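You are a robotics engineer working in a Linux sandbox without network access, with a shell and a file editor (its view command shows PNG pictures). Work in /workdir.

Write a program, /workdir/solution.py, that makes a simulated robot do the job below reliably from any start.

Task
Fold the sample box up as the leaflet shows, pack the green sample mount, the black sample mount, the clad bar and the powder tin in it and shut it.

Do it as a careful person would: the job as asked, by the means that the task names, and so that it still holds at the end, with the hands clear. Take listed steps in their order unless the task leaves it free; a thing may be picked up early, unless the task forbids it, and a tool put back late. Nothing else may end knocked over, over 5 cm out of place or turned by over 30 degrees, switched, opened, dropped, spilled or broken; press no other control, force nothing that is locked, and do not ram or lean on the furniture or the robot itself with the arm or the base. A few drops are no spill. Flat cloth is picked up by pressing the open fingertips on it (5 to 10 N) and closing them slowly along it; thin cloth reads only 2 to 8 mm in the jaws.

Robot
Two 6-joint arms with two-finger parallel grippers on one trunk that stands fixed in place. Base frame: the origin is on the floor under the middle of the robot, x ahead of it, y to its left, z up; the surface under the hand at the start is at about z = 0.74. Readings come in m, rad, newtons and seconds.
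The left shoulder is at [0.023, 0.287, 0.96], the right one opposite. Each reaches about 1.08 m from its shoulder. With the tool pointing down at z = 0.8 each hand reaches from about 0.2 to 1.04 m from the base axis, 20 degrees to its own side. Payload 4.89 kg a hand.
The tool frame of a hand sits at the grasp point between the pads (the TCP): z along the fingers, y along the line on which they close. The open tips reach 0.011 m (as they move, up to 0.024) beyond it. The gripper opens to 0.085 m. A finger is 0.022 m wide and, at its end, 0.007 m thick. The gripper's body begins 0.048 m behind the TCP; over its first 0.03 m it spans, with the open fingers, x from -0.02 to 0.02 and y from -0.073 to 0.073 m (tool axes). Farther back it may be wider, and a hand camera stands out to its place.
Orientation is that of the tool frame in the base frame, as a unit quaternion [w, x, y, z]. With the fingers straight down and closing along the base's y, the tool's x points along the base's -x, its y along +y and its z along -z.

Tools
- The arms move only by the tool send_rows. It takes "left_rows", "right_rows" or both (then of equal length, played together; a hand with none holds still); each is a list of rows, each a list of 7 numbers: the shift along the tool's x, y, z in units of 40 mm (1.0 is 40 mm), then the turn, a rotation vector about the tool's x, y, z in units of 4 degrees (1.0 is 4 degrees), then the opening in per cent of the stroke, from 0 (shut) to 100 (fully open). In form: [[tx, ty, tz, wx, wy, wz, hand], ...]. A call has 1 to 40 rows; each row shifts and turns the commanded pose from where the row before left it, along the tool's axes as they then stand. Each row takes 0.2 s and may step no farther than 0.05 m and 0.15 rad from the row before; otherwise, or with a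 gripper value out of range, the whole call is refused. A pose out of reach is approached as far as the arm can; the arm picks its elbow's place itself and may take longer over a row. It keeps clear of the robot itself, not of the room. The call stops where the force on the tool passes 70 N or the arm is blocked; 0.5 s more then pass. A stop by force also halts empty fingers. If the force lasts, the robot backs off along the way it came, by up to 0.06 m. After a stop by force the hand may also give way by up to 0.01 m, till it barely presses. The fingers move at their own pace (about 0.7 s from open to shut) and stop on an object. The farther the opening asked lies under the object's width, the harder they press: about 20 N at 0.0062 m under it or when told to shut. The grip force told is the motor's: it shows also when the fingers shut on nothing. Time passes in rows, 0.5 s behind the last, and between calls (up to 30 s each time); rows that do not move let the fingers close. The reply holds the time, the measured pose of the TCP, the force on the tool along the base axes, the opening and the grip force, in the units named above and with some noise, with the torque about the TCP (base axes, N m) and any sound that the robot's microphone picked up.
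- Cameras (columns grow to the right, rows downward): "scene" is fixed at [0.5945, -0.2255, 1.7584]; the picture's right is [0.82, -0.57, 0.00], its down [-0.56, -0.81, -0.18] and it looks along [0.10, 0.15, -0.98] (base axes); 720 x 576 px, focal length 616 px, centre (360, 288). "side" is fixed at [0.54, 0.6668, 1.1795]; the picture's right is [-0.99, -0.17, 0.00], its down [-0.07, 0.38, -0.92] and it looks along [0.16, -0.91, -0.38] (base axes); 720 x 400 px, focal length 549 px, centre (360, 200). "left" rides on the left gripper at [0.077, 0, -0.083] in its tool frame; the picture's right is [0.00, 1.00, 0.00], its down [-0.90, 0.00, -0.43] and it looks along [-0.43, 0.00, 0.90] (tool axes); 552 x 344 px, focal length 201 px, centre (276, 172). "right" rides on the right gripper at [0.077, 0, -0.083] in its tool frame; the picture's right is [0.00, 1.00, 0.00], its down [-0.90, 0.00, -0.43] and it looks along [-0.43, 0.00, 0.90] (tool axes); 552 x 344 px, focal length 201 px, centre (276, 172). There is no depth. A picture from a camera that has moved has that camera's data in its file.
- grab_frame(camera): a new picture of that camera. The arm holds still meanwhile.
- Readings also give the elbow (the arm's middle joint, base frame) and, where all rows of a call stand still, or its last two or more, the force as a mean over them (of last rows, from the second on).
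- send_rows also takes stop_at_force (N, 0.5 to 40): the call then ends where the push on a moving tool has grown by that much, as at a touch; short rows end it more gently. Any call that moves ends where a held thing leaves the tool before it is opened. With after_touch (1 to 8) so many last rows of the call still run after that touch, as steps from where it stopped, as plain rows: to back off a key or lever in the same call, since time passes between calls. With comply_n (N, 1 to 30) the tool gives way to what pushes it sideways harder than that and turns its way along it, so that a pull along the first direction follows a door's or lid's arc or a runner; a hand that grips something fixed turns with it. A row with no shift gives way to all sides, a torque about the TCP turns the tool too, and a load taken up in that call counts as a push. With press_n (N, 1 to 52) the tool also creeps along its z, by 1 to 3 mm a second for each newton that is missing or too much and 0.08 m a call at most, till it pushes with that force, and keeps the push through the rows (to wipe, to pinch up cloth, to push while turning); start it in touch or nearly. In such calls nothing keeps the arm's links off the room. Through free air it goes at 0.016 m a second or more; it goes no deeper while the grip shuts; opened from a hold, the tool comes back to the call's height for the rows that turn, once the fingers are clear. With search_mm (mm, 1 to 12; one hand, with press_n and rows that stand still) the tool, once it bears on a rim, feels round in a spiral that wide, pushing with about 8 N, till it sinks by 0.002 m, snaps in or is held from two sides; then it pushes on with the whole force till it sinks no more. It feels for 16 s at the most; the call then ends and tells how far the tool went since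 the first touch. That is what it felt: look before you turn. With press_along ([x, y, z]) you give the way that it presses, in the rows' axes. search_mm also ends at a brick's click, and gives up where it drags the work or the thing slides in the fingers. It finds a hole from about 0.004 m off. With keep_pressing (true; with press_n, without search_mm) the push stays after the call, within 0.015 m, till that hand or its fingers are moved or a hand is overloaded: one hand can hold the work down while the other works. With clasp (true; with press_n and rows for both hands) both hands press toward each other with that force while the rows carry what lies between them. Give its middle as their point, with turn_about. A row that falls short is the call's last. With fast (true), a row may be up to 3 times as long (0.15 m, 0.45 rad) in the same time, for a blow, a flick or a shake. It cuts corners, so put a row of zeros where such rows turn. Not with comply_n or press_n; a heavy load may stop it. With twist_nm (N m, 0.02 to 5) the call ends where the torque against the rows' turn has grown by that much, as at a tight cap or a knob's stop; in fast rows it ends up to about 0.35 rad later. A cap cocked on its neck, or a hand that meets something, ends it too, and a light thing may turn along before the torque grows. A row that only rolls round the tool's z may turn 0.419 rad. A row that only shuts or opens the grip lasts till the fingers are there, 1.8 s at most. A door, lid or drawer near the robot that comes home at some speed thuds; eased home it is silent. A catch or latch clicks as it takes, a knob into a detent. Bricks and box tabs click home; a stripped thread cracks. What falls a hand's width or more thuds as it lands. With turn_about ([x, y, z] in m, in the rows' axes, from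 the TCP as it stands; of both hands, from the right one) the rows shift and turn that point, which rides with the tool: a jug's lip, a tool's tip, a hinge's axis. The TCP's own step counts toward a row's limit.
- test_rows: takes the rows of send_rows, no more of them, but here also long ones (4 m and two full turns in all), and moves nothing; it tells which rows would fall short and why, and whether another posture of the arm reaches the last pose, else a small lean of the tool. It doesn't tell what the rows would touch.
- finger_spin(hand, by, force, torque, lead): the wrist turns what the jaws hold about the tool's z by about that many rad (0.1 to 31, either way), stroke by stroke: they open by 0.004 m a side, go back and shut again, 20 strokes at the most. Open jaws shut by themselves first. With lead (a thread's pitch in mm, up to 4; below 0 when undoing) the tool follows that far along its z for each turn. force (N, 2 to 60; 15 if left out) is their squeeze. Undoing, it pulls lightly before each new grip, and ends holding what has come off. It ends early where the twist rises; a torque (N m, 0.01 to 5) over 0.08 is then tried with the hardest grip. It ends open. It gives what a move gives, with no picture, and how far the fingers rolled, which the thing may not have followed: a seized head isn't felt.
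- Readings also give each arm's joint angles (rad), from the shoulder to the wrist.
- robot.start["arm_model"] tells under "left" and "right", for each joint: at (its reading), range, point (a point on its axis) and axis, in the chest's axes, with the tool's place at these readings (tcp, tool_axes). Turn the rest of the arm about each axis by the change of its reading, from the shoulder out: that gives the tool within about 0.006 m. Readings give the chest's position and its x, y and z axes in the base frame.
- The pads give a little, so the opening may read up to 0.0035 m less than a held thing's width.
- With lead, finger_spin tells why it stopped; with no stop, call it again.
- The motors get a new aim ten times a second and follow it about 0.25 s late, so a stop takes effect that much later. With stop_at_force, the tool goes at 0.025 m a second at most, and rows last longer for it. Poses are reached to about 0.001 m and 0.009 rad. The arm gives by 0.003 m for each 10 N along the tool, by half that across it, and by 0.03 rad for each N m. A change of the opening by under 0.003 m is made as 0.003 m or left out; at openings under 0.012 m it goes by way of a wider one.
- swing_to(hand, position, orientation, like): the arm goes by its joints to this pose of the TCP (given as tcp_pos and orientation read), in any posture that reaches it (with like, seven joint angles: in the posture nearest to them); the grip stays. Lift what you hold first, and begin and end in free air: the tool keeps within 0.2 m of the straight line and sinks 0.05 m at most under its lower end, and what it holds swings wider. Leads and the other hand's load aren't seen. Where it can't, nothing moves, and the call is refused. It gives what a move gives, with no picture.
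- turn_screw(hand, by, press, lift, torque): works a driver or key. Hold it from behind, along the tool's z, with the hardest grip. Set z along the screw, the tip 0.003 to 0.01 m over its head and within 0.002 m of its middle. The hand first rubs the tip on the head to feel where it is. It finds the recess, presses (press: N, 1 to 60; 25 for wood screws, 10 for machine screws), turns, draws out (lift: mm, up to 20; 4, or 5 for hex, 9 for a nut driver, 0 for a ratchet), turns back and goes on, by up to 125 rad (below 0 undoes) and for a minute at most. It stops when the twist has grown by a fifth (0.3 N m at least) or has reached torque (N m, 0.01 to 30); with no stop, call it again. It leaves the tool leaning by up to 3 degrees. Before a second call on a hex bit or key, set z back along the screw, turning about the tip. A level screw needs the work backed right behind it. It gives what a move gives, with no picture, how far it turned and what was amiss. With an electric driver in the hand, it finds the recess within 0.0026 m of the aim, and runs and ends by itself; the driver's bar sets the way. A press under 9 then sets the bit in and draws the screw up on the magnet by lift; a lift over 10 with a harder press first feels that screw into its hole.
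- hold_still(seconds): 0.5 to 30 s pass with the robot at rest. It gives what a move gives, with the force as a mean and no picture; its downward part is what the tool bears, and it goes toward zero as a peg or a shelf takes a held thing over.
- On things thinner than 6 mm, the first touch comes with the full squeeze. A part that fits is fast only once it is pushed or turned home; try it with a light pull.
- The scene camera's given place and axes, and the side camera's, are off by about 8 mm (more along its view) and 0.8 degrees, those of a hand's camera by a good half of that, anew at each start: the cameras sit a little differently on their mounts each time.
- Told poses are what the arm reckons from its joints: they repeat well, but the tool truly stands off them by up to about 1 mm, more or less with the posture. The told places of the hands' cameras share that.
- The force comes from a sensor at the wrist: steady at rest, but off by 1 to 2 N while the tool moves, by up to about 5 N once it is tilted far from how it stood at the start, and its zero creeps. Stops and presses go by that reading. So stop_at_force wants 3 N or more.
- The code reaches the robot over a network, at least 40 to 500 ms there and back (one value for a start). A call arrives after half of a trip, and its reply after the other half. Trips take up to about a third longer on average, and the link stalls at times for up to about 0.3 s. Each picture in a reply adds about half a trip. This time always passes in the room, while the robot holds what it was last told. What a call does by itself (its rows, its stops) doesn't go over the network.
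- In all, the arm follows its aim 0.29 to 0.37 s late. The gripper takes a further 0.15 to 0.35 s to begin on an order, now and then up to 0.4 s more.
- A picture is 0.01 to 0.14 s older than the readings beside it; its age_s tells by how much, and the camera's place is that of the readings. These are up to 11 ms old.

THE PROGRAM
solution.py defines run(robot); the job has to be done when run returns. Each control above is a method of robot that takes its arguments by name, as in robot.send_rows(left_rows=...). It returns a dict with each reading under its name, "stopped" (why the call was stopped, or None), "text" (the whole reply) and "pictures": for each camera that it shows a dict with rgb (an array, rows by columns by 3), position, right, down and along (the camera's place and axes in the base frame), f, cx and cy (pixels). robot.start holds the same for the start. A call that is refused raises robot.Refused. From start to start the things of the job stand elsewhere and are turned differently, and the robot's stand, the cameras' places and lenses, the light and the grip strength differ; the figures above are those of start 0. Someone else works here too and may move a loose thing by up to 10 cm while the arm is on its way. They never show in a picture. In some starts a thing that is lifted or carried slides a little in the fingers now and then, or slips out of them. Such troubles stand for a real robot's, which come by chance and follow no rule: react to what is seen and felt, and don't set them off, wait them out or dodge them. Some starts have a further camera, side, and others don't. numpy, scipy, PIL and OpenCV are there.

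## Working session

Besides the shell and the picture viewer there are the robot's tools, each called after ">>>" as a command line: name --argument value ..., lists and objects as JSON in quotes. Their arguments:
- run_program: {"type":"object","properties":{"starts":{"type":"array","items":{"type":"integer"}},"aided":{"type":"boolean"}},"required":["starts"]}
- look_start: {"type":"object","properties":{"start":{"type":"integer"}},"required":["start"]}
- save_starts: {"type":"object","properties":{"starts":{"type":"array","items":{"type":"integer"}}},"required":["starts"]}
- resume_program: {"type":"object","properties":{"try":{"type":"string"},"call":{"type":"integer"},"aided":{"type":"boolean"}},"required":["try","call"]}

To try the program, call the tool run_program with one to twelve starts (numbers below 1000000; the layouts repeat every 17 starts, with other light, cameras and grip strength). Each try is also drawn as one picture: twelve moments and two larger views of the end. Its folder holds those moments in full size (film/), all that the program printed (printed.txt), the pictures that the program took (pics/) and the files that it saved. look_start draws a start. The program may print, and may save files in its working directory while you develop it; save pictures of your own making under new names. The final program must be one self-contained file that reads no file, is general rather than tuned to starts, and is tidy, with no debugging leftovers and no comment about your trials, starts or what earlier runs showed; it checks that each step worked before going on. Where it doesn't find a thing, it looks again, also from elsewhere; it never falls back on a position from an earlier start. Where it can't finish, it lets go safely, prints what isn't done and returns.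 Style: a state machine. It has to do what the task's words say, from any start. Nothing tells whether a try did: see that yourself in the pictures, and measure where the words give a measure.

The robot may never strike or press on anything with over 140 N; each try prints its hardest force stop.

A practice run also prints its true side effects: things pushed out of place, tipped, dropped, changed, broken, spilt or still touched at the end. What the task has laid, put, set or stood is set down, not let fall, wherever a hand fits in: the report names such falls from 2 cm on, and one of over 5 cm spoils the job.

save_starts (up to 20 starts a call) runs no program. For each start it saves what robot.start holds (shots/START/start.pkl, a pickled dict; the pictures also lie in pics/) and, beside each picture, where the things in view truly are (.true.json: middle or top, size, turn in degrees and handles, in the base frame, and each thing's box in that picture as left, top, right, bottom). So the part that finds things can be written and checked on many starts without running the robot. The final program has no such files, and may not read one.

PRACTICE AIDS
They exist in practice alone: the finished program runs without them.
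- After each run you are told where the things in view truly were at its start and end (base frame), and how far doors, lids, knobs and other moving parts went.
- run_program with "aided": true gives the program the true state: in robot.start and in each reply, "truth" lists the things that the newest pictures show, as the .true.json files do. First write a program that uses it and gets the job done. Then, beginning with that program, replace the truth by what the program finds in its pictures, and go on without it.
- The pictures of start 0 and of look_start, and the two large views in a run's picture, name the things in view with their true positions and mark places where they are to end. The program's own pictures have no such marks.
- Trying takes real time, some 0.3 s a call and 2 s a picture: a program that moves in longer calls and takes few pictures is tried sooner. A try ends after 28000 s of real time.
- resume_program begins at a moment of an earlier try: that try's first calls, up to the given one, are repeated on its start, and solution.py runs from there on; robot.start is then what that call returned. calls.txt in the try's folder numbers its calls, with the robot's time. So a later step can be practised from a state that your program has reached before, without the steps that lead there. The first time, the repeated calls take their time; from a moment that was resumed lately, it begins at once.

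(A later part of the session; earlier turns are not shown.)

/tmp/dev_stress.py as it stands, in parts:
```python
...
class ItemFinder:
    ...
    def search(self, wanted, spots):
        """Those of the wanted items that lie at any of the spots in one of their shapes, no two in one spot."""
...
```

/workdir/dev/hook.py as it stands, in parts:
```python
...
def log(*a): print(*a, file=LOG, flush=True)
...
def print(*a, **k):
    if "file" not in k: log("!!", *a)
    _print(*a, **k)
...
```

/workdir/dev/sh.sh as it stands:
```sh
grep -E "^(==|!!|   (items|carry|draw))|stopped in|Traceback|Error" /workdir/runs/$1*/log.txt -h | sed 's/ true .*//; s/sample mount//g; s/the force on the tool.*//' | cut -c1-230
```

>>> resume_program --try "079_start180" --call 435 --aided true

```text
start 180: the program ran to its end; ended at 1215 s after 91 calls; force stops 0; side effects: none; picture: runs/083_start180/film.png
truly, at the start (base frame, m): sample box middle [0.613, -0.225, 0.742], turned -64.0 degrees; green sample mount middle [0.466, -0.064, 0.75], turned 173.0 degrees; sample box inside top [0.615, -0.225, 0.743], turned -64.0 degrees; black sample mount middle [0.576, -0.031, 0.75], turned -170.0 degrees; clad bar middle [0.467, -0.442, 0.749], turned 25.0 degrees; powder tin middle [0.61, -0.454, 0.752], turned 139.0 degrees; outer cone middle [0.63, 0.215, 0.876], turned -90.0 degrees; union nut middle [0.63, 0.215, 0.839], turned -90.0 degrees; scrap tray middle [0.71, 0.06, 0.752], turned -90.0 degrees; sample box left back ear middle [0.65, -0.084, 0.742], turned to 0.0 degrees (shut 90.0, open 0.0); sample box left lid wing middle [0.739, -0.051, 0.741], turned to 0.0 degrees (shut 90.0, open 0.0); sample box left side middle [0.564, -0.126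, 0.742], turned to -0.0 degrees (shut 90.0, open 0.0); sample box right front ear middle [0.574, -0.368, 0.742], turned to -0.0 degrees (shut 90.0, open 0.0); sample box lid middle [0.781, -0.143, 0.741], turned to 0.1 degrees (shut 90.0, open 0.0); sample box back wall middle [0.7, -0.183, 0.742], turned to -0.1 degrees (shut 90.0, open 0.0); head leaflet middle [0.919, 0.215, 0.873], turned -90.0 degrees
truly, at the end (base frame, m): sample box middle [0.516, -0.182, 0.741], turned -83.0 degrees; green sample mount middle [0.484, -0.154, 0.753], turned -126.0 degrees; sample box inside top [0.517, -0.182, 0.743], turned -83.0 degrees; black sample mount middle [0.539, -0.148, 0.753], turned 139.0 degrees; clad bar middle [0.551, -0.211, 0.757], turned 98.0 degrees; powder tin middle [0.61, -0.454, 0.752], turned 139.0 degrees; sample box right back ear middle [0.598, -0.242, 0.761], turned to 88.9 degrees (shut 90.0, open 0.0); sample box right side middle [0.527, -0.273, 0.761], turned to 89.6 degrees (shut 90.0, open 0.0); sample box back wall middle [0.607, -0.17, 0.754], turned to 38.0 degrees (shut 90.0, open 0.0); sample box right lid wing middle [0.664, -0.257, 0.835], turned to 65.7 degrees (shut 90.0, open 0.0); sample box lid middle [0.661, -0.163, 0.825], turned to 18.5 degrees (shut 90.0, open 0.0); sample box wall top middle [0.443, -0.192, 0.78], turned to 89.2 degrees (shut 90.0, open 0.0); sample box inner wall middle [0.447, -0.191, 0.761], turned to 89.8 degrees (shut 90.0, open 0.0); sample box right front ear middle [0.452, -0.259, 0.761], turned to 89.5 degrees (shut 90.0, open 0.0); sample box left back ear middle [0.579, -0.104, 0.761], turned to 91.2 degrees (shut 90.0, open 0.0); sample box front wall middle [0.439, -0.192, 0.761], turned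 to 89.2 degrees (shut 90.0, open 0.0)
truly, parts that move: sample box left back ear turns from 90 (shut) to 0 (open) degrees: 0 at the start, -41.6 to 156.1 on the way, 91.2 at the end; sample box left lid wing turns from 90 (shut) to 0 (open) degrees: 0 at the start, 0 to 123.5 on the way, 66.2 at the end; sample box left side turns from 90 (shut) to 0 (open) degrees: -0 at the start, -0.1 to 149.6 on the way, 89.3 at the end; sample box right front ear turns from 90 (shut) to 0 (open) degrees: -0 at the start, -42.8 to 152.2 on the way, 89.5 at the end; sample box lid turns from 90 (shut) to 0 (open) degrees: 0.1 at the start, -0.2 to 45.8 on the way, 18.5 at the end; sample box back wall turns from 90 (shut) to 0 (open) degrees: -0.1 at the start, -0.3 to 46.9 on the way, 38 at the end; sample box inner wall turns from 90 (shut) to 0 (open) degrees: 0 at the start, -0.6 to 109.2 on the way, 89.8 at the end; sample box wall top turns from 90 (shut) to 0 (open) degrees: 0 at the start, -0.5 to 98.3 on the way, 89.2 at the end
pack clad bar: the clad bar is not under the fingers
```

```bash
cd /workdir; for r in 081 082 083; do echo "=== $r"; sh dev/sh.sh $r; done
```

```text
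=== 081
== after #446 next ('pack', 'clad bar') box [ 590.6 -140.     5.6] cpu 1
   items#448 scene powde [ 807.5 -467.5    0. ] miss 1.6 green[flip] [ 563.1 -108.4  -39.5] miss 3.5 black[flip] [ 616.8 -103.2  -39.5] miss 0.8 clad [side] [ 613. -245.   99.] miss 3.2
   draw_out clad bar
== after #453 next ('pack', 'clad bar') box [ 590.2 -139.9    5.5] cpu 3
   items#455 scene powde [ 807.5 -467.5    0. ] miss 1.6 green[flip] [ 563.1 -108.4  -39.5] miss 3.5 black[flip] [ 616.8 -103.2  -39.5] miss 0.8 clad [side] [ 613. -245.   99.] miss 3.2
   draw_out clad bar
#462 1020s s |r [13.7 -107.9  63.7] e[-0.7 -1.2 46.8] F[-1 -1 -1] o0.0 stopped in row 8 (right hand): 
== after #465 next ('find_items',) box [ 590.2 -139.9    5.5] cpu 5
   items#467 scene powde [ 807.5 -467.5    0. ] miss 1.6 green[flip] [ 562.6 -103.3  -40. ] miss 4.5 black[flip] [616.4 -98.6 -40. ] miss 1.4 clad [side] [ 579. -246.  128.] miss 22.2
== after #467 next ('pack', 'clad bar') box [ 589.5 -135.1    5. ] cpu 7
   items#469 scene powde [ 807.5 -467.5    0. ] miss 1.6 green[flip] [ 562.6 -103.3  -40. ] miss 4.5 black[flip] [616.4 -98.6 -40. ] miss 1.4 clad [side] [ 579. -246.  128.] miss 22.2
   draw_out clad bar
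!! pack clad bar: no way to get at the clad bar
   items#480 scene powde [ 807.5 -467.5    0. ] miss 1.6 green[flip] [ 563.1 -103.4  -40. ] miss 4.8 black[flip] [616.8 -98.7 -40. ] miss 1.5 clad [side] [ 595.  -248.5   88. ] miss 10.7
== after #480 next ('pack', 'clad bar') box [ 589.9 -135.2    5. ] cpu 14
   items#482 scene powde [ 807.5 -467.5    0. ] miss 1.6 green[flip] [ 562.6 -103.3  -40. ] miss 4.5 black[flip] [616.4 -98.6 -40. ] miss 1.4 clad [side] [ 589. -244.    0.] miss 17.0
   draw_out clad bar
#489 1082s s |r [-19.5 -110.9  19. ] e[-0.4 -0.3 4.6] F[0 0 0] o0.0 stopped in row 21 (right hand): 
== after #492 next ('find_items',) box [ 589.5 -135.1    5. ] cpu 16
   items#494 scene powde [ 807.5 -467.5    0. ] miss 1.6 green[flip] [ 562.6 -103.3  -40. ] miss 4.5 black[flip] [616.4 -98.6 -40. ] miss 1.5 clad  [ 597.  -329.5  160. ] miss 0.5
== after #494 next ('pack', 'clad bar') box [ 589.5 -135.1    5. ] cpu 18
   items#496 scene powde [ 807.5 -467.5    0. ] miss 1.6 green[flip] [ 562.6 -103.3  -40. ] miss 4.5 black[flip] [616.4 -98.6 -40. ] miss 1.5 clad  [ 597.  -329.5  160. ] miss 0.5
   carry clad bar ('right', 28, 0, 0) [ 624.3 -166.2   95. ]
#507 1125s s |r [33.3 -34.4  6.4] e[1.3 -0.2 3.9] F[0 0 -2] o27.9 stopped in row 6 (right hand): 
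== after #509 next ('pack', 'powder tin') box [ 589.5 -135.1    5. ] cpu 20
=== 082
== after #534 next ('pack', 'clad bar') box [ 518.7 -147.3    2.7] cpu 1
   items#536 scene powde [ 740.5 -425.     0. ] miss 2.1 green[flip] [ 493.3 -114.5  -42.3] miss 0.6 black [ 547.3 -111.9  -72.3] miss 2.7 clad [side] [ 539.  -266.5   -2. ] miss 1.1
   draw_out clad bar
#543 1153s s |r [16.8 -116.5  62.8] e[0.3 0.5 45.9] F[-4 1 -2] o0.0 stopped in row 8 (right hand): 
== after #546 next ('find_items',) box [ 518.9 -147.3    2.7] cpu 3
   items#548 scene powde [ 740.5 -425.     0. ] miss 2.1 green[flip] [ 493.3 -114.5  -42.3] miss 0.6 black [ 547.3 -111.9  -72.3] miss 2.7 clad [side] [ 504.5 -268.     2. ] miss 1.8
== after #548 next ('pack', 'clad bar') box [ 518.9 -147.3    2.7] cpu 6
   items#550 scene powde [ 740.5 -425.     0. ] miss 2.1 green[flip] [ 493.3 -114.5  -42.3] miss 0.6 black [ 547.2 -111.9  -72.3] miss 2.8 clad [side] [ 505.  -267.5    2. ] miss 1.1
   draw_out clad bar
#557 1187s s |r [-30.7 -104.6  28.6] e[0.1 -0.7 14.1] F[1 1 2] o0.0 stopped in row 18 (right hand): 
== after #560 next ('find_items',) box [ 518.9 -147.3    2.7] cpu 8
   items#562 scene powde [ 740.5 -425.     0. ] miss 2.1 green[flip] [ 493.3 -114.4  -42.3] miss 0.6 black [ 547.2 -111.9  -72.3] miss 2.8 clad [side] [ 526.5 -335.5    2. ] miss 1.6
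== after #562 next ('pack', 'clad bar') box [ 518.9 -147.3    2.7] cpu 11
   items#564 scene powde [ 740.5 -425.     0. ] miss 2.1 green[flip] [ 493.3 -114.5  -42.3] miss 0.6 black [ 547.2 -111.9  -72.3] miss 2.8 clad [side] [ 526.5 -335.5    2. ] miss 1.6
   carry clad bar ('right', 18, 180, 0) [ 551.4 -179.8  272.7]
#575 1229s s |r [32. -34.1  6.2] e[1. -0.1 3.7] F[0 0 -1] o18.1 stopped in row 6 (right hand): 
== after #577 next ('pack', 'powder tin') box [ 518.9 -147.3    2.7] cpu 13
=== 083
== after #436 next ('pack', 'clad bar') box [ 515.5 -184.8    8. ] cpu 1
   items#438 scene powde [ 610.5 -454.     0. ] miss 0.5 green[flip] [ 486.2 -155.    37.8] miss 1.6 black[flip] [ 539.7 -147.6  -37.2] miss 1.6 clad [side] [ 412.5 -463.    94. ] miss 217.5
   draw_out clad bar
== after #443 next ('pack', 'clad bar') box [ 514.6 -185.4    7.8] cpu 2
   items#445 scene powde [ 610.5 -454.     0. ] miss 0.5 green[flip] [ 486.2 -155.    37.8] miss 1.6 black[flip] [ 539.7 -147.6  -37.2] miss 1.6 clad [side] [ 411.5 -462.5   91. ] miss 217.7
   draw_out clad bar
!! pack clad bar: the clad bar is not under the fingers
   items#461 scene powde [ 610.5 -454.     0. ] miss 0.5 green[flip] [ 486.9 -154.2   37.9] miss 2.6 black[flip] [ 540.3 -146.8  -37.1] miss 2.5 clad [side] [ 540. -285.   23.] miss 5.0
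== after #461 next ('pack', 'clad bar') box [ 515.3 -184.6    7.9] cpu 9
   items#463 scene powde [ 610.5 -454.     0. ] miss 0.5 green[flip] [ 486.2 -155.    37.9] miss 1.6 black[flip] [ 539.7 -147.6  -37.1] miss 1.6 clad [side] [ 539.  -285.5   21. ] miss 5.3
   draw_out clad bar
== after #468 next ('pack', 'clad bar') box [ 514.6 -185.4    7.9] cpu 11
   items#470 scene powde [ 610.5 -454.     0. ] miss 0.5 green[flip] [ 486.2 -155.    37.8] miss 1.5 black[flip] [ 539.7 -147.7  -37.2] miss 1.5 clad [side] [ 539.  -285.5   21. ] miss 5.3
   draw_out clad bar
#477 1096s s |r [ 6.6 -107.  62.4] e[-0.7 0.1 48. ] F[0 0 1] o0.0 stopped in row 7 (right hand): 
== after #480 next ('find_items',) box [ 514.6 -185.4    7.8] cpu 12
   items#482 scene powde [ 610.5 -454.     0. ] miss 0.5 green[flip] [ 486.1 -153.8   37.8] miss 2.1 black[flip] [ 539.6 -146.5  -37.2] miss 1.6 clad [side] [ 500.5 -292.5    2. ] miss 13.7
== after #482 next ('pack', 'clad bar') box [ 514.5 -184.3    7.8] cpu 15
   items#484 scene powde [ 610.5 -454.     0. ] miss 0.5 green[flip] [ 486.1 -153.8   37.8] miss 2.1 black[flip] [ 539.6 -146.5  -37.2] miss 1.6 clad [side] [ 500.5 -292.5    2. ] miss 13.7
   draw_out clad bar
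#491 1132s s |r [-31.3 -117.5  28.7] e[0.3 0.2 14.3] F[-1 0 1] o0.0 stopped in row 18 (right hand): 
== after #494 next ('find_items',) box [ 514.5 -184.3    7.8] cpu 17
   items#496 scene powde [ 610.5 -454.     0. ] miss 0.5 green[flip] [ 486.1 -153.9   37.7] miss 2.1 black[flip] [ 539.6 -146.6  -37.3] miss 1.5 clad [side] [ 584. -300.  167.] miss 2.0
== after #496 next ('pack', 'clad bar') box [ 514.5 -184.3    7.7] cpu 19
   items#498 scene powde [ 610.5 -454.     0. ] miss 0.5 green[flip] [ 486.1 -153.9   37.8] miss 2.1 black[flip] [ 539.6 -146.6  -37.2] miss 1.5 clad [side] [ 584.  -300.5  167. ] miss 2.1
   carry clad bar ('right', 60, 90, 24) [ 548. -393.  167.]
#509 1175s s |r [ 4.9 -211.   8.4] e[-0.2 0.4 4.4] F[0 0 -2] o60.5 stopped in row 6 (right hand): 
== after #511 next ('pack', 'clad bar') box [ 514.5 -184.3    7.8] cpu 22
   items#513 scene powde [ 610.5 -454.     0. ] miss 0.5 green[flip] [ 486.1 -153.8   37.8] miss 2.1 black[flip] [ 539.6 -146.5  -37.2] miss 1.6 clad [side] [ 550.5 -396.5  172. ] miss 3.5
   carry clad bar ('right', 18, 0, 0) [ 549.8 -213.8   97.8]
#524 1212s s |r [32.4 -34.4  6.5] e[1.4 -0.3 4. ] F[0 1 -2] o18.1 stopped in row 6 (right hand): 
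== after #526 next ('pack', 'powder tin') box [ 514.5 -184.3    7.8] cpu 24
```

```bash
cd /workdir; for s in 177 181 183 187; do echo "=== $s"; sh dev/sh.sh 079_start$s | sed -n '/pack/,$p' | grep -v "^   items" | cut -c1-150; done
```

```text
=== 177
== after #354 next ('pack', 'green ') box [ 514.3 -144.3    5.1] cpu 70
   carry green  ('left', 40, 180, 0) [ 487.5 -112.2    5.2]
!! pack green : dropped for the test at 102
== after #372 next ('pack', 'green ') box [ 514.4 -144.2    5.1] cpu 77
   carry green  ('left', 40, 150, 0) [ 487.5 -112.2   35.2]
#385 781s s |l [-24.2 33.  6.5] e[-0.2 -1.  4. ] F[-1 0 1] o40.0 stopped in row 6 (left hand): 
== after #387 next ('pack', 'black ') box [ 514.5 -143.9    5.2] cpu 80
   carry black  ('left', 40, 180, 0) [ 541.3 -107.4    5.2]
#394 799s s |l [92. 247.  13.8] e[0.7 -0.2 7.2] F[-1 0 0] o58.0 stopped in row 7 (left hand): 
!! pack black : the fingers came down on something
== after #404 next ('pack', 'black ') box [ 514.1 -144.1    5.1] cpu 86
   carry black  ('left', 40, 180, 0) [ 541.3 -107.4    5.2]
!! pack black : dropped for the test at 69
== after #423 next ('pack', 'black ') box [ 514.2 -144.     5.1] cpu 92
   draw_out black 
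#432 880s s |r [16.4 79.1 25.9] e[-0.1 -0.8 8.9] F[1 1 -3] o0.0 stopped in row 16 (right hand): 
== after #435 next ('find_items',) box [ 514.5 -143.9    5.2] cpu 95
== after #437 next ('pack', 'black ') box [ 514.5 -144.     5.2] cpu 97
   carry black  ('left', 40, 225, 0) [ 541.3 -107.3  -39.8]
#451 920s s |l [30.1 34.2 5.5] e[0.1 0.1 3.1] F[-1 0 0] o39.5 stopped in row 6 (left hand): 
== after #453 next ('pack', 'clad bar') box [ 514.5 -143.9    5.2] cpu 99
   carry clad bar ('right', 28, 180, 0) [ 549.4 -174.9   95.2]
!! pack clad bar: dropped for the test at 122
== after #472 next ('pack', 'clad bar') box [ 514.6 -130.5    5.5] cpu 107
   draw_out clad bar
#481 985s s |r [-3.5 -103.6  30.8] e[-0.  0.6 13.8] F[2 2 -2] o0.0 stopped in row 19 (right hand): 
== after #484 next ('find_items',) box [ 514.9 -130.3    5.6] cpu 108
== after #486 next ('pack', 'clad bar') box [ 515.  -130.3    5.6] cpu 113
   carry clad bar ('right', 18, 0, -12) [ 549. -363.  128.]
#499 1025s s |r [10.9 -233.9  5.7] e[-0.3 1.  3.9] F[1 1 -3] o17.9 stopped in row 6 (right hand): 
== after #501 next ('pack', 'clad bar') box [ 514.9 -130.3    5.6] cpu 116
   carry clad bar ('right', 18, 0, 0) [ 549.1 -161.2   95.6]
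#514 1057s s |r [31.8 -34.8  6.7] e[0.9 -0.8 4.2] F[1 1 -3] o17.9 stopped in row 6 (right hand): 
== after #516 next ('pack', 'powder tin') box [ 514.9 -130.3    5.6] cpu 118
   carry powder tin ('right', 47, 120, 12) [ 493. -403.    0.]
#527 1087s s |r [-47.5 -270.7  5.9] e[0.8 -1.3 4.1] F[0 0 0] o46.8 stopped in row 6 (right hand): 
== after #529 next ('pack', 'powder tin') box [ 514.9 -130.2    5.6] cpu 123
   carry powder tin ('right', 47, 180, 0) [ 495.7 -164.8    5.6]
!! pack powder tin: dropped for the test at 95
== after #547 next ('pack', 'powder tin') box [ 514.8 -130.6    5.5] cpu 130
   draw_out powder tin
#556 1144s s |r [-21.6 -101.2  46.3] e[0.6 -0.3 31.8] F[1 1 -1] o0.0 stopped in row 8 (right hand): 
== after #559 next ('find_items',) box [ 514.9 -130.3    5.6] cpu 132
== after #561 next ('pack', 'powder tin') box [ 514.9 -130.2    5.6] cpu 134
   carry powder tin ('right', 47, 120, 0) [ 495.7 -164.8   65.6]
#574 1183s s |r [-22.3 -32.8  5.9] e[0.2 -0.3 3.5] F[1 1 -1] o46.5 stopped in row 6 (right hand): 
== after #576 next ('squeeze_flap',) box [ 514.9 -130.2    5.6] cpu 136
== after #597 next ('shut',) box [ 515.  -130.3    5.4] cpu 144
== after #631 next None box [ 513.1 -127.9    5.4] cpu 154
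!! The box is folded, packed and shut.
=== 181
== after #380 next ('pack', 'green ') box [ 515.8 -182.     5.5] cpu 77
   carry green  ('left', 40, 180, 0) [ 488.  -150.1    5.5]
!! pack green : dropped for the test at 86
== after #398 next ('pack', 'green ') box [ 515.6 -182.     5.5] cpu 83
   draw_out green 
#407 850s s |l [-22.5 76.2 44.7] e[-0.2 -0.2 27.7] F[-2 0 2] o0.0 stopped in row 9 (left hand): 
== after #410 next ('find_items',) box [ 515.1 -181.6    5.5] cpu 85
== after #412 next ('pack', 'green ') box [ 515.1 -181.6    5.5] cpu 87
   draw_out green 
#421 883s s |l [-20.  75.8 44.5] e[0.1 -1. 27.5] F[-2 0 2] o0.0 stopped in row 9 (left hand): 
== after #424 next ('find_items',) box [ 515.1 -181.6    5.4] cpu 88
== after #427 next ('pack', 'green ') box [ 515.1 -181.6    5.5] cpu 90
   carry green  ('left', 40, 240, 0) [ 488.  -150.1  -54.5]
#440 927s s |l [-24.  34.4  5.9] e[0.1 0.4 3.4] F[0 0 2] o39.9 stopped in row 6 (left hand): 
== after #442 next ('pack', 'black ') box [ 515.1 -181.6    5.5] cpu 93
   carry black  ('left', 40, 180, 0) [ 541.7 -145.     5.4]
!! pack black : dropped for the test at 75
== after #460 next ('pack', 'black ') box [ 515.8 -182.     5.5] cpu 100
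   draw_out black 
#469 994s s |r [17.5 65.7 45.1] e[-0.5 -0.4 28.1] F[-2 -3 1] o0.0 stopped in row 9 (right hand): 
== after #472 next ('find_items',) box [ 515.1 -181.7    5.4] cpu 102
== after #474 next ('pack', 'black ') box [ 515.1 -181.7    5.5] cpu 103
   carry black  ('left', 40, 210, 0) [ 541.7 -145.   -24.5]
#488 1036s s |l [29.9 33.3 6.3] e[-0.2 -0.6 3.8] F[0 1 1] o39.6 stopped in row 6 (left hand): 
== after #490 next ('pack', 'clad bar') box [ 515.1 -181.7    5.5] cpu 106
   carry clad bar ('right', 28, 180, 0) [ 550.2 -212.5   95.5]
!! pack clad bar: dropped for the test at 54
== after #509 next ('pack', 'clad bar') box [ 515.6 -182.2    5.5] cpu 114
   carry clad bar ('left', 28, 0, 0) [ 550.2 -212.6   95.5]
#522 1114s s |l [32.2 -34.7  6.1] e[0.2 -0.7 3.6] F[0 0 -2] o28.1 stopped in row 6 (left hand): 
== after #524 next ('pack', 'powder tin') box [ 515.1 -181.8    5.5] cpu 116
   carry powder tin ('right', 47, 180, 0) [ 495.8 -216.2    5.5]
!! pack powder tin: dropped for the test at 64
== after #542 next ('pack', 'powder tin') box [ 515.9 -182.     5.5] cpu 123
   draw_out powder tin
#551 1183s s |l [-18.9 -70.9 29.6] e[0.5 0.5 12.6] F[2 2 0] o0.0 stopped in row 14 (left hand): 
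== after #554 next ('find_items',) box [ 515.1 -181.8    5.5] cpu 126
== after #556 next ('pack', 'powder tin') box [ 515.1 -181.7    5.5] cpu 129
   carry powder tin ('left', 47, 210, 0) [ 495.8 -216.2  -24.5]
#569 1224s s |l [-22.6 -32.1  6.6] e[-0.1 0.3 4.2] F[0 0 0] o46.5 stopped in row 6 (left hand): 
== after #571 next ('squeeze_flap',) box [ 515.1 -181.7    5.5] cpu 131
== after #593 next ('shut',) box [ 516.1 -182.3    5.6] cpu 139
== after #626 next None box [ 514.8 -180.7    4.8] cpu 148
!! The box is folded, packed and shut.
=== 183
== after #367 next ('pack', 'green ') box [ 591.9 -144.9    5.7] cpu 72
   carry green  ('left', 40, 180, 0) [ 564.3 -113.5    5.8]
!! pack green : dropped for the test at 85
== after #385 next ('pack', 'green ') box [ 591.8 -144.7    5.7] cpu 79
   draw_out green 
#394 846s s |l [-21.8 73.6 45.4] e[-0.1 -0.5 28.5] F[-2 3 2] o0.0 stopped in row 9 (left hand): 
== after #397 next ('find_items',) box [ 591.6 -144.8    5.8] cpu 80
== after #399 next ('pack', 'green ') box [ 591.6 -144.8    5.8] cpu 82
   carry green  ('left', 40, 135, 0) [ 564.3 -113.5   50.8]
#412 889s s |l [-23.5 34.3  5.7] e[0.5 0.2 3.2] F[-1 0 1] o39.6 stopped in row 6 (left hand): 
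== after #414 next ('pack', 'black ') box [ 591.7 -144.9    5.8] cpu 84
   carry black  ('left', 40, 180, 0) [ 618.1 -108.     5.8]
!! pack black : dropped for the test at 87
== after #433 next ('pack', 'black ') box [ 591.7 -144.7    5.7] cpu 90
   draw_out black 
#442 959s s |l [17.4 76.4 45.3] e[0.6 -0.4 28.3] F[-1 3 2] o0.0 stopped in row 8 (left hand): 
== after #445 next ('find_items',) box [ 591.7 -144.7    5.8] cpu 91
== after #448 next ('pack', 'black ') box [ 591.7 -144.7    5.8] cpu 93
   draw_out black 
#457 994s s |l [17.9 76.8 45.2] e[0.6 -0.5 28.2] F[-1 3 2] o0.0 stopped in row 9 (left hand): 
== after #460 next ('find_items',) box [ 591.6 -144.7    5.8] cpu 94
== after #462 next ('pack', 'black ') box [ 591.7 -143.5    5.9] cpu 96
   carry black  ('left', 40, 255, 0) [ 618.1 -106.5  -69.1]
#475 1038s s |l [30.4 33.7 6.2] e[0.3 -0.3 3.7] F[0 0 0] o40.1 stopped in row 6 (left hand): 
== after #477 next ('pack', 'clad bar') box [ 591.7 -143.5    5.9] cpu 99
   carry clad bar ('right', 28, 0, 0) [ 627.1 -174.1   96. ]
!! pack clad bar: dropped for the test at 68
== after #496 next ('pack', 'clad bar') box [ 592.  -143.5    5.9] cpu 106
   carry clad bar ('left', 28, 0, 0) [ 627.1 -174.1   96. ]
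#509 1116s s |l [32.2 -34.6  6. ] e[0.3 -0.5 3.5] F[-1 0 -1] o28.1 stopped in row 6 (left hand): 
== after #511 next ('pack', 'powder tin') box [ 591.8 -143.6    6. ] cpu 108
   carry powder tin ('right', 47, 180, 0) [ 572.8 -178.2    6. ]
!! pack powder tin: dropped for the test at 63
== after #529 next ('pack', 'powder tin') box [ 592.  -143.5    5.9] cpu 114
   draw_out powder tin
#538 1187s s |l [-16.9 -71.1 30. ] e[1.3 -0.5 13. ] F[0 -1 2] o0.0 stopped in row 14 (left hand): 
== after #541 next ('find_items',) box [ 591.8 -143.6    6. ] cpu 117
== after #543 next ('pack', 'powder tin') box [ 591.8 -143.6    6. ] cpu 119
   carry powder tin ('left', 47, 165, 0) [ 572.8 -178.3   21. ]
#556 1229s s |l [-22.6 -32.6  6.5] e[-0.1 -0.  4.1] F[-1 0 0] o46.3 stopped in row 6 (left hand): 
== after #558 next ('squeeze_flap',) box [ 591.8 -143.6    6. ] cpu 122
== after #578 next ('shut',) box [ 592.2 -143.6    5.8] cpu 129
== after #611 next None box [ 590.8 -141.4    5.3] cpu 139
!! The box is folded, packed and shut.
=== 187
== after #318 next ('pack', 'green ') box [ 599.4 -142.4    5.7] cpu 68
   carry green  ('left', 40, 180, 0) [ 572.1 -112.8    5.9]
!! pack green : dropped for the test at 73
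== after #337 next ('pack', 'green ') box [ 599.3 -142.1    5.6] cpu 75
   draw_out green 
#346 812s s |r [-21.9 74.9 25.6] e[0. -0.4 8.7] F[0 0 0] o0.0 stopped in row 15 (right hand): 
== after #349 next ('find_items',) box [ 599.5 -144.2    5.8] cpu 78
== after #352 next ('pack', 'green ') box [ 599.5 -144.2    5.8] cpu 79
   carry green  ('left', 40, 135, 0) [ 572.2 -112.8   50.9]
#366 861s s |l [-23.5 34.1  6.4] e[0.4 0.1 3.9] F[0 0 0] o39.7 stopped in row 6 (left hand): 
== after #368 next ('pack', 'black ') box [ 599.5 -144.2    5.9] cpu 82
   carry black  ('left', 40, 180, 0) [ 625.9 -107.3    5.9]
!! pack black : dropped for the test at 72
== after #386 next ('pack', 'black ') box [ 599.4 -142.3    5.7] cpu 89
   carry black  ('left', 40, 105, 0) [ 625.9 -107.3   80.8]
#399 947s s |l [29.6 33.5 6.4] e[-0.4 -0.4 3.9] F[0 -1 0] o39.9 stopped in row 6 (left hand): 
== after #401 next ('pack', 'clad bar') box [ 599.5 -144.1    5.8] cpu 92
   carry clad bar ('right', 28, 0, 0) [ 634.7 -174.7   95.8]
!! pack clad bar: dropped for the test at 53
== after #420 next ('pack', 'clad bar') box [ 599.3 -142.5    5.7] cpu 98
   carry clad bar ('left', 28, 0, 0) [ 634.8 -174.7   95.8]
#433 1030s s |l [31.9 -34.7  6.2] e[0. -0.8 3.7] F[0 0 -3] o27.9 stopped in row 6 (left hand): 
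== after #435 next ('pack', 'powder tin') box [ 599.5 -144.2    5.8] cpu 100
   carry powder tin ('right', 47, 180, 0) [ 580.4 -178.8    5.8]
!! pack powder tin: dropped for the test at 85
== after #453 next ('pack', 'powder tin') box [ 599.4 -142.7    5.7] cpu 106
   draw_out powder tin
#462 1103s s |l [-15.6 -79.1 52. ] e[0.8 -0.7 35.1] F[0 -1 4] o0.0 stopped in row 7 (left hand): 
== after #465 next ('find_items',) box [ 599.4 -144.2    5.8] cpu 108
== after #468 next ('pack', 'powder tin') box [ 599.5 -144.2    5.8] cpu 110
   carry powder tin ('left', 47, 165, 0) [ 580.4 -178.8   20.8]
#481 1149s s |l [-22.7 -32.2  6. ] e[-0.2 0.3 3.6] F[0 0 0] o46.4 stopped in row 6 (left hand): 
== after #483 next ('squeeze_flap',) box [ 599.5 -144.2    5.8] cpu 112
== after #506 next ('shut',) box [ 599.4 -142.1    5.7] cpu 119
== after #539 next None box [ 596.6 -139.7    5.6] cpu 128
!! The box is folded, packed and shut.
```

```bash
cd /workdir; grep -n "crease\|no bare" runs/079_start172/log.txt | cut -c1-200; awk '/next \(.crease., .right wing/{f=1} f{print} /next \(.bend/{if(f) exit}' runs/079_start172/log.txt | cut -c1-220 | head -80
```

```text
25:== after #25 next ('place', 'crease', 'right side') box [ 756.5 -213.5  -22.3] cpu 10 true 
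37:== after #41 next ('place', 'crease', 'right side') box [ 667.5 -150.2   -2.8] cpu 11 true lbe:1
49:== after #57 next ('crease', 'right side') box [ 646.7 -150.7    4. ] cpu 13 true 
74:== after #87 next ('crease', 'left side') box [ 646.6 -149.6    4. ] cpu 18 true rfe:-22 rs:89 rbe:-22 lbe:1
203:== after #235 next ('place', 'crease', 'right wing') box [ 643.7 -152.6    6.1] cpu 37 true rfe:90 rs:89 rbe:90 fw:89 wt:90 ls:89 lbe:90 iw:89 lfe:90
215:== after #250 next ('crease', 'right wing') box [ 614.9 -153.     6. ] cpu 38 true rfe:90 rs:89 rbe:90 fw:89 wt:90 ls:89 lbe:90 iw:89 lfe:90
228:!! crease right wing: no bare table beside the right wing
236:== after #275 next ('crease', 'right wing') box [ 612.3 -151.2    6.2] cpu 43 true rfe:90 rs:89 rbe:90 fw:89 wt:90 ls:89 lbe:90 iw:89 lfe:90 lw:1
250:!! crease right wing: no bare table beside the right wing
258:== after #301 next ('crease', 'right wing') box [ 609.  -149.6    6.3] cpu 48 true rfe:90 rs:89 rbe:90 fw:89 wt:90 ls:89 lbe:90 iw:89 lfe:90 lw:1
== after #250 next ('crease', 'right wing') box [ 614.9 -153.     6. ] cpu 38 true rfe:90 rs:89 rbe:90 fw:89 wt:90 ls:89 lbe:90 iw:89 lfe:90
#251 566s  |l [51.7 199.4 90.8] e[0.5 0.5 0.8] F[0 0 0] o0.0 |r [ 9.6 -198.3  89.2] e[0.5 0.5 -0.8] F[0 0 -1] o0.0 
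#252 570s  |l [149.7 40.3 60.9] e[-0.4 0.3 0.9] F[1 0 1] o0.0 
   look#255 match 0.77 doubt 0.10 moved [0.  1.9] -0.3 miss [-1.1 -0.1] -0.3
#256 573s  |l [149.6 40.4 61.2] e[-0.5 0.4 1.2] F[1 0 0] o0.0 
#257 576s s |l [150.5 40.2 10.3] e[0.4 0.2 1.3] F[0 0 1] o0.0 
#258 578s pkp |l [150.8 40.1  4. ] e[0.4 0. -5.1] F[-11  8 46] o0.0 
#259 581s pkp |l [150.8 40.1  4. ] e[-0.1 0.3 18.1] F[0 0 48] o0.0 
#260 586s  |l F[ 0  0 48] |r [195. -134.3  60.1] e[-0.1 0.9 0.1] F[0 0 -1] o0.0 
   look#263 match 0.64 doubt 0.20 moved [-0.  -0.5] 0.1 miss [-1.1 -0.6] -0.2
#264 589s  |l F[ 0  0 49] |r [195.1 -134.4  40.6] e[0. 0.8 0.6] F[-1 -1 -1] o0.0 
#265 592s s |l F[-1  0 48] |r [195.5 -134.9  6.2] e[0.3 0.3 0.2] F[0 -1 -1] o0.0 
#266 594s s |l F[ 0  0 48] |r [195.1 -135.1  -2.4] e[0. 0.1 1.6] F[-1 0 2] o0.0 
!! crease right wing: no bare table beside the right wing
#267 596s  |l [148.4 42.7 31.4] e[-3.8 3.8 -9.9] F[1 0 0] o0.0 
#268 601s  |r [195. -135.  58.7] e[-0.9 0.2 0.1] F[0 -1 -2] o0.0 
#269 606s  |l [-227.  579.4 242.2] e[1.3 1.5 6.4] F[-1 0 0] o0.0 |r [-324.9 -175.9 236.7] e[-0.4 0.5 0.9] F[0 0 -1] o0.0 
#270 608s  |l [-226.9 577.6 235.9] e[0.6 0. 0.1] F[0 0 1] o0.0 
#272 615s  |l [50.9 197.2 91.6] e[-0.6 -1.6 1.6] F[0 0 0] o0.0 |r [ 7.3 -199.1  90.6] e[-1.2 -0.1 0.6] F[0 0 -1] o0.0 
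   look#275 match 0.74 doubt 0.11 moved [0.1 0. ] 0.0 miss [-0.7 -1.2] 0.2 rw 2/0
   items#275 scene green [766.5 148.5   0. ] miss 1.6 powde [ 851.  -467.5    0. ] miss 1.1 clad  [ 675.  -389.5  158. ] miss 2.7 black [733.5 105.    0. ] miss 1.8
== after #275 next ('crease', 'right wing') box [ 612.3 -151.2    6.2] cpu 43 true rfe:90 rs:89 rbe:90 fw:89 wt:90 ls:89 lbe:90 iw:89 lfe:90 lw:1
#276 620s  |l [51.1 197.  91.4] e[-0.4 -1.7 1.4] F[0 0 0] o0.0 |r [ 6.9 -198.8  90.7] e[-1.5 0.1 0.7] F[0 0 -1] o0.0 
#277 624s  |l [149.  38.2 62.6] e[-0.9 -1.7 2.6] F[0 -1 0] o0.0 
#278 626s  |l [149.9 39.7 59.5] e[-0. -0.2 -0.5] F[0 -1 1] o0.0 
   look#281 match 0.78 doubt 0.10 moved [0.1 1.5] -0.3 miss [-0.6  0.3] -0.1
#282 629s  |l [149.6 40.2 59.7] e[-0.4 0.4 -0.3] F[0 -1 1] o0.0 
#283 632s s |l [151.  39.3  8.1] e[1. -0.6 -0.9] F[0 0 1] o0.0 
#284 634s pkp |l [151.3 39.  4.2] e[1. -1. -4.9] F[-12  8 46] o0.0 
#285 636s pkp |l [151.1 39.2  3.9] e[-0.2 0.7 18.2] F[3 -3 48] o0.0 
#286 642s  |l F[ 3 -3 49] |r [193.8 -135.6  60.6] e[-1. -0.3 0.6] F[0 -1 -1] o0.0 
   look#289 match 0.63 doubt 0.19 moved [-0.1 -0.4] 0.0 miss [-0.7 -0.1] -0.1
#290 645s  |l F[ 3 -2 48] |r [194.7 -134.9  40.2] e[-0.4 0.6 0.2] F[0 -1 -1] o0.0 
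#291 648s s |l F[ 3 -2 47] |r [194.9 -134.9  5.6] e[-0.2 0.6 -0.4] F[-1 0 -1] o0.0 
#292 649s s |l F[ 3 -3 48] |r [195. -135.4  -2.6] e[-0.2 0.1 1.4] F[2 -1 2] o0.0 
!! crease right wing: no bare table beside the right wing
#293 652s  |l [147.2 42.4 31.5] e[-4.4  3.7 -10.2] F[0 0 0] o0.0 |r F[-1 -1  4] 
#294 656s  |r [194.5 -135.2  57.7] e[-0.7 0. -0.5] F[1 -1 -1] o0.0 
#295 662s  |l [-220.7 579.3 240.9] e[4.4 3. 5.1] F[0 0 0] o0.0 |r [-323.1 -177.2 235.5] e[-0.9 0.5 -0.3] F[0 0 -1] o0.0 
#296 663s  |l [-224.  576.5 236.4] e[0.2 0.3 0.6] F[0 1 1] o0.0 
#298 671s  |l [51.8 199.6 90.8] e[-0.2 0.7 0.8] F[-1 0 0] o0.0 |r [ 7.6 -198.3  90.4] e[-0.4 0.5 0.4] F[0 0 -2] o0.0 
   look#301 match 0.77 doubt 0.11 moved [ 0.1 -0.1] 0.0 miss [-1.  -1.6] 0.3 rw 2/0
   items#301 scene green [766.5 148.5   0. ] miss 1.6 powde [ 851.  -467.5    0. ] miss 1.1 clad  [ 675.  -389.5  158. ] miss 2.7 black [733.5 105.    0. ] miss 1.8
== after #301 next ('crease', 'right wing') box [ 609.  -149.6    6.3] cpu 48 true rfe:90 rs:89 rbe:90 fw:89 wt:90 ls:89 lbe:90 iw:89 lfe:90 lw:1
#302 676s  |l [51.9 199.9 90.9] e[-0.3 1.  0.9] F[0 0 0] o0.0 |r [ 7.4 -198.2  90.6] e[-0.5 0.6 0.6] F[-1 0 -2] o0.0 
#303 680s  |l [149.8 40.7 61.5] e[-0.3 0.7 1.5] F[1 0 1] o0.0 
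   look#306 match 0.76 doubt 0.10 moved [0.1 1.6] -0.3 miss [-0.9 -0.1] -0.0
#307 683s  |l [149.5 40.9 61.4] e[-0.5 0.9 1.4] F[0 0 1] o0.0 
#308 686s s |l [151.2 40.4 10.4] e[1.1 0.4 1.4] F[0 0 1] o0.0 
#309 689s pkp |l [151.2 40.4  3.9] e[0.8 0.4 -5.2] F[-10  7 46] o0.0 
#310 691s pkp |l [151.2 40.4  3.9] e[-0.2 0.5 18.2] F[0 -1 48] o0.0 
#311 696s  |l F[ 0 -1 48] |r [194.5 -135.5  60.8] e[-0.5 -0.3 0.8] F[0 0 -1] o0.0 
   look#314 match 0.61 doubt 0.21 moved [-0.1 -0. ] -0.0 miss [-1.  -0.1] -0.0
#315 700s  |l F[ 0 -1 49] |r [195.3 -135.1  40.6] e[0.3 0.2 0.6] F[0 0 -1] o0.0 
#316 702s s |l F[ 0 -2 49] |r [195.3 -134.8  6.5] e[0.2 0.5 0.5] F[0 -1 -1] o0.0 
#317 704s s |l F[ 0 -1 49] |r [195.6 -135.2  -2.4] e[0.6 0.1 1.6] F[0 0 0] o0.0 stopped in row 4 (right hand): the force on the tool changed by as muc 
#318 705s  |l F[ 0 -2 48] |r [194.8 -135.3  1.8] e[-0.2 -0.1 0.2] F[-1 -1 -1] o0.0 
#319 707s  |l F[ 0 -1 48] |r [195.2 -135.7  -1.5] e[0.2 -0.2 -0.2] F[-1 -1 -1] o0.0 
#320 708s s |l F[ 0 -2 48] |r [194.7 -130.2  -1.4] e[-0.4 -6.7 -0.1] F[0 -1 -1] o0.0 stopped in row 4 (right hand): the force on the tool changed by as muc 
#321 713s  |l F[ 0 -1 48] |r [195.4 -133.  -2.3] e[0.4 0.2 -0.2] F[0 -1 1] o0.0 rw:9
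#322 718s  |l F[ 0 -1 48] |r [195.4 -111.7  21.5] e[0.5 -3.2 0. ] F[-2 -8 1] o0.0 rw:68
#323 726s wait |l [151.5 40.6  4.1] e[-1.8 1.6 18.7] F[0 0 49] o0.0 |r [195.4 -111.1  21.5] e[0.5 -2.7 0. ] F[-1 -7 1] o0.0 
#324 728s  |l F[ 0  0 48] |r [195.2 -132.4  56.2] e[0.2 -0.2 -1.4] F[0 0 -2] o0.0 rw:38
#325 730s  |l F[ 0 -1 48] |r [195.7 -120.7  66.4] e[0.7 -0.6 -1.2] F[-1 0 0] o0.0 
   look#328 match 0.60 doubt 0.19 moved [ 0.3 -0.2] 0.3 miss [-0.8 -0.3] 0.3 rw 37/38
== after #328 next ('bend', 'back wall') box [ 609.2 -148.3    6.3] cpu 51 true rfe:90 rs:89 rbe:90 fw:89 wt:90 ls:89 lbe:90 iw:89 lfe:90 lw:1 rw:38
```

```bash
cd /workdir; python3 - <<'E'
import glob,re,collections
res=collections.defaultdict(list)
for f in sorted(glob.glob('runs/0[5-7]*/log.txt')):
    L=open(f).read().split('\n'); st=None; got=False
    for l in L:
        m=re.match(r"== after #\d+ next \('crease', '(.*?)'\)",l)
        if l.startswith('=='): st=m.group(1) if m else None; k=0
        if st and l.startswith('#') and re.match(r'#\d+ \d+s s ',l):
            h='l' if st.startswith('left') else 'r'
            m=re.search(r'\|'+h+r' \[\s*(\S+)\s+(\S+)\s+(\S+?)\s*\] e\[(.*?)\] F\[(.*?)\]',l)
            if m and float(m.group(3))<3 and k==0:
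                k=1; res[st].append((float(m.group(3)),f.split('/')[1],'stopped' in l, m.group(4), m.group(5)))
for s,v in res.items():
    v.sort(); print(s,len(v)); [print('  ',x) for x in v[:6]+v[len(v)//2:len(v)//2+1]+v[-3:]]
E
```

```text
right side 32
   (-2.0, '079_start172', True, '-1. -0.8 2. ', '-1 0 1')
   (-1.0, '051_start10', True, '-0.2 -0.3 3. ', '-1 -1 2')
   (-0.8, '070_start179', True, '0. -0.4 3.2', '-1 1 3')
   (-0.8, '079_start174', True, '-0.8 -0.4 3.2', '0 1 2')
   (-0.7, '070_start191', True, '0.4 0.5 3.3', '0 0 2')
   (-0.6, '079_start186', True, '0.1 -0.4 3.4', '0 1 2')
   (-0.4, '079_start180', True, '1. -0.2 3.6', '1 0 2')
   (0.2, '056_start100', True, '-0.4 -0.2 4.2', '0 1 1')
   (0.3, '056_start101', True, '-0.2 0.2 4.3', '1 0 2')
   (0.7, '051_start3', True, '0.2 0.5 4.7', '-1 0 2')
left side 32
   (-0.8, '051_start3', True, '0.3 0.5 3.2', '0 0 2')
   (-0.6, '051_start0', True, '0.4 -0.3 3.4', '0 1 2')
   (-0.6, '056_start100', True, '0.7 -0.1 3.4', '-1 1 2')
   (-0.6, '056_start107', True, '0.2 0.5 3.4', '0 -1 2')
   (-0.6, '070_start179', True, '0.8 0.2 3.4', '0 1 1')
   (-0.6, '070_start189', True, '-0.5 0.  3.4', '0 1 2')
   (-0.3, '079_start174', True, '0.3 -0.6 3.7', '-1 0 3')
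   (-0.0, '079_start183', True, '-0.3 -0.1 4. ', '-1 -1 2')
   (0.2, '051_start10', True, '-0.4 0.5 4.2', '0 0 0')
   (0.4, '079_start180', True, '-0.3 -0.  4.4', '0 0 1')
right wing 34
   (-2.6, '079_start172', False, '-0.2 0.1 1.4', '2 -1 2')
   (-2.4, '079_start172', False, '0. 0.1 1.6', '-1 0 2')
   (-2.4, '079_start172', True, '0.6 0.1 1.6', '0 0 0')
   (-1.2, '051_start10', True, '0.3 -0.  2.8', '-1 -1 2')
   (-0.9, '079_start183', True, '0.9 0.6 3.1', '1 1 1')
   (-0.8, '070_start179', True, '0.5 -0.8 3.2', '0 0 1')
   (-0.3, '070_start173', True, '1. -0.1 3.7', '0 1 1')
   (0.3, '056_start101', True, '0.2 0.3 4.3', '0 -1 1')
   (0.3, '079_start175', True, '-0. -0.2 4.3', '0 0 1')
   (0.7, '051_start3', True, '-0.1 -0.4 4.7', '0 1 1')
```

```bash
cd /workdir; python3 - <<'E'
import glob,re,collections
out=[]
for f in sorted(glob.glob('runs/0[5-7]*/log.txt')):
    L=open(f).read().split('\n'); st=False
    for i,l in enumerate(L):
        if l.startswith('=='): st="('shut',)" in l
        if st and re.match(r'#\d+ \d+s s \|r',l) or (st and re.match(r'#\d+ \d+s s \|l F.*\|r',l)):
            out.append((f.split('/')[1],l[:140]))
for o in out: print(*o)
E
```

```text
050_start25 #504 1153s s |r [-40.4 -45.1 36.9] e[1.4 0.1 0.7] F[3 0 2] o0.0 l:92
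051_start0 #438 1012s s |r [-41.1 -45.8 36.7] e[0.8 -0.9 0.5] F[2 0 4] o0.0 l:92
051_start10 #462 1105s s |r [-40.4 -45.7 36.8] e[1.6 -0.7 0.6] F[1 0 2] o0.0 l:92
051_start3 #497 1079s s |r [-39.9 -46.2 37.1] e[2. -1.1 0.9] F[2 0 5] o0.0 l:92
051_start4 #524 1137s s |r [-42.6 -45.6 37.1] e[-0.6 -0.7 0.9] F[0 -1 3] o0.0 l:92
053_start9 #484 1046s s |r [-42.4 -45.9 36.6] e[-0.3 -1.  0.4] F[1 1 2] o0.0 l:92
054_start9 #514 1128s s |r [-34.8 -43.8 36.6] e[-1.5 1.2 -0. ] F[-1 2 2] o0.0 l:92
055_start9 #462 988s s |r [-32.7 -44.4 44.1] e[0.7 0.6 7.5] F[-2 1 3] o0.0 stopped in row 8 (right hand): the force on the tool changed by as muc l:88 
055_start9 #481 1026s s |r [-34.4 -45.1 42.7] e[-0.8 -0.1 6.1] F[-3 -1 12] o0.0 bw:90 l:90 lf:-10
055_start9 #499 1078s s |r [-34.4 -45.1 42.4] e[-0.9 -0.1 5.8] F[-3 0 12] o0.0 bw:89 l:90 lf:-18
055_start9 #517 1115s s |r [-34.6 -44.8 42. ] e[-1.2 0.2 5.4] F[-2 0 11] o0.0 bw:89 l:91 lf:-22
056_start100 #553 1341s s |r [-34.2 -45.  36.7] e[-0.7 0.1 0.1] F[1 0 4] o0.0 l:92
056_start101 #410 984s s |r [-34.1 -44.1 38.6] e[-0.7 0.9 2. ] F[-1 -1 3] o0.0 l:91
056_start103 #458 1225s s |r [-33.7 -45.3 37.9] e[-0.4 -0.3 1.3] F[0 0 2] o0.0 l:91
056_start104 #510 1133s s |r [-33.2 -45.1 37. ] e[0.3 -0.  0.4] F[0 0 3] o0.0 l:92
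056_start107 #463 1097s s |r [-35.1 -44.8 38.3] e[-1.6 0.1 1.7] F[-1 -1 2] o0.0 l:91
056_start108 #462 991s s |r [-33.3 -45.4 38.3] e[0.2 -0.3 1.7] F[-1 1 4] o0.0 l:91
056_start109 #451 1043s s |r [-34. -45.7 37.2] e[-0.5 -0.6 0.6] F[0 1 3] o0.0 l:92
056_start110 #438 981s s |r [-33.8 -44.3 37.7] e[-0.4 0.8 1.1] F[0 0 2] o0.0 l:92
062_start104 #612 1373s s |r [-33.4 -42.8 41.9] e[0. 2.1 5.3] F[1 0 2] o0.0 stopped in row 7 (right hand): the held thing left the tool; the comma l:89
064_start104 #578 1310s s |r [-32.6 -44.8 36.5] e[0.7 0.2 -0.1] F[0 0 3] o0.0 l:92
070_start173 #571 1196s s |r [-33.7 -43.1 36.8] e[-0.  1.9 0.2] F[0 0 5] o0.0 l:92
070_start179 #640 1359s s |r [-34.5 -45.  36.6] e[-1. -0.2 -0. ] F[-1 -1 4] o0.0 l:92
070_start182 #516 1136s s |r [-32.8 -45.5 37.9] e[0.6 -0.5 1.3] F[-1 -1 3] o0.0 l:92
079_start172 #645 1555s s |r [-34.2 -45.5 37. ] e[-0.7 -0.5 0.4] F[0 -1 3] o0.0 l:91
079_start177 #625 1306s s |r [-35. -44.5 37.1] e[-1.6 0.5 0.5] F[0 1 2] o0.0 l:92
079_start178 #562 1439s s |r [-33.7 -44.5 37.8] e[-0.3 0.6 1.2] F[0 0 4] o0.0 l:91
079_start181 #620 1350s s |r [-33.6 -45.  37.5] e[-0.1 0.1 0.9] F[-1 -1 3] o0.0 l:92
079_start183 #605 1356s s |r [-33.5 -44.4 37.4] e[-0.  0.7 0.8] F[1 1 3] o0.0 l:92
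079_start186 #552 1237s s |r [-33.4 -44.  37.5] e[0. 0.9 0.9] F[1 0 3] o0.0 l:92
079_start187 #533 1285s s |r [-34.7 -45.1 37.4] e[-1.3 -0.1 0.8] F[0 0 2] o0.0 l:92
```

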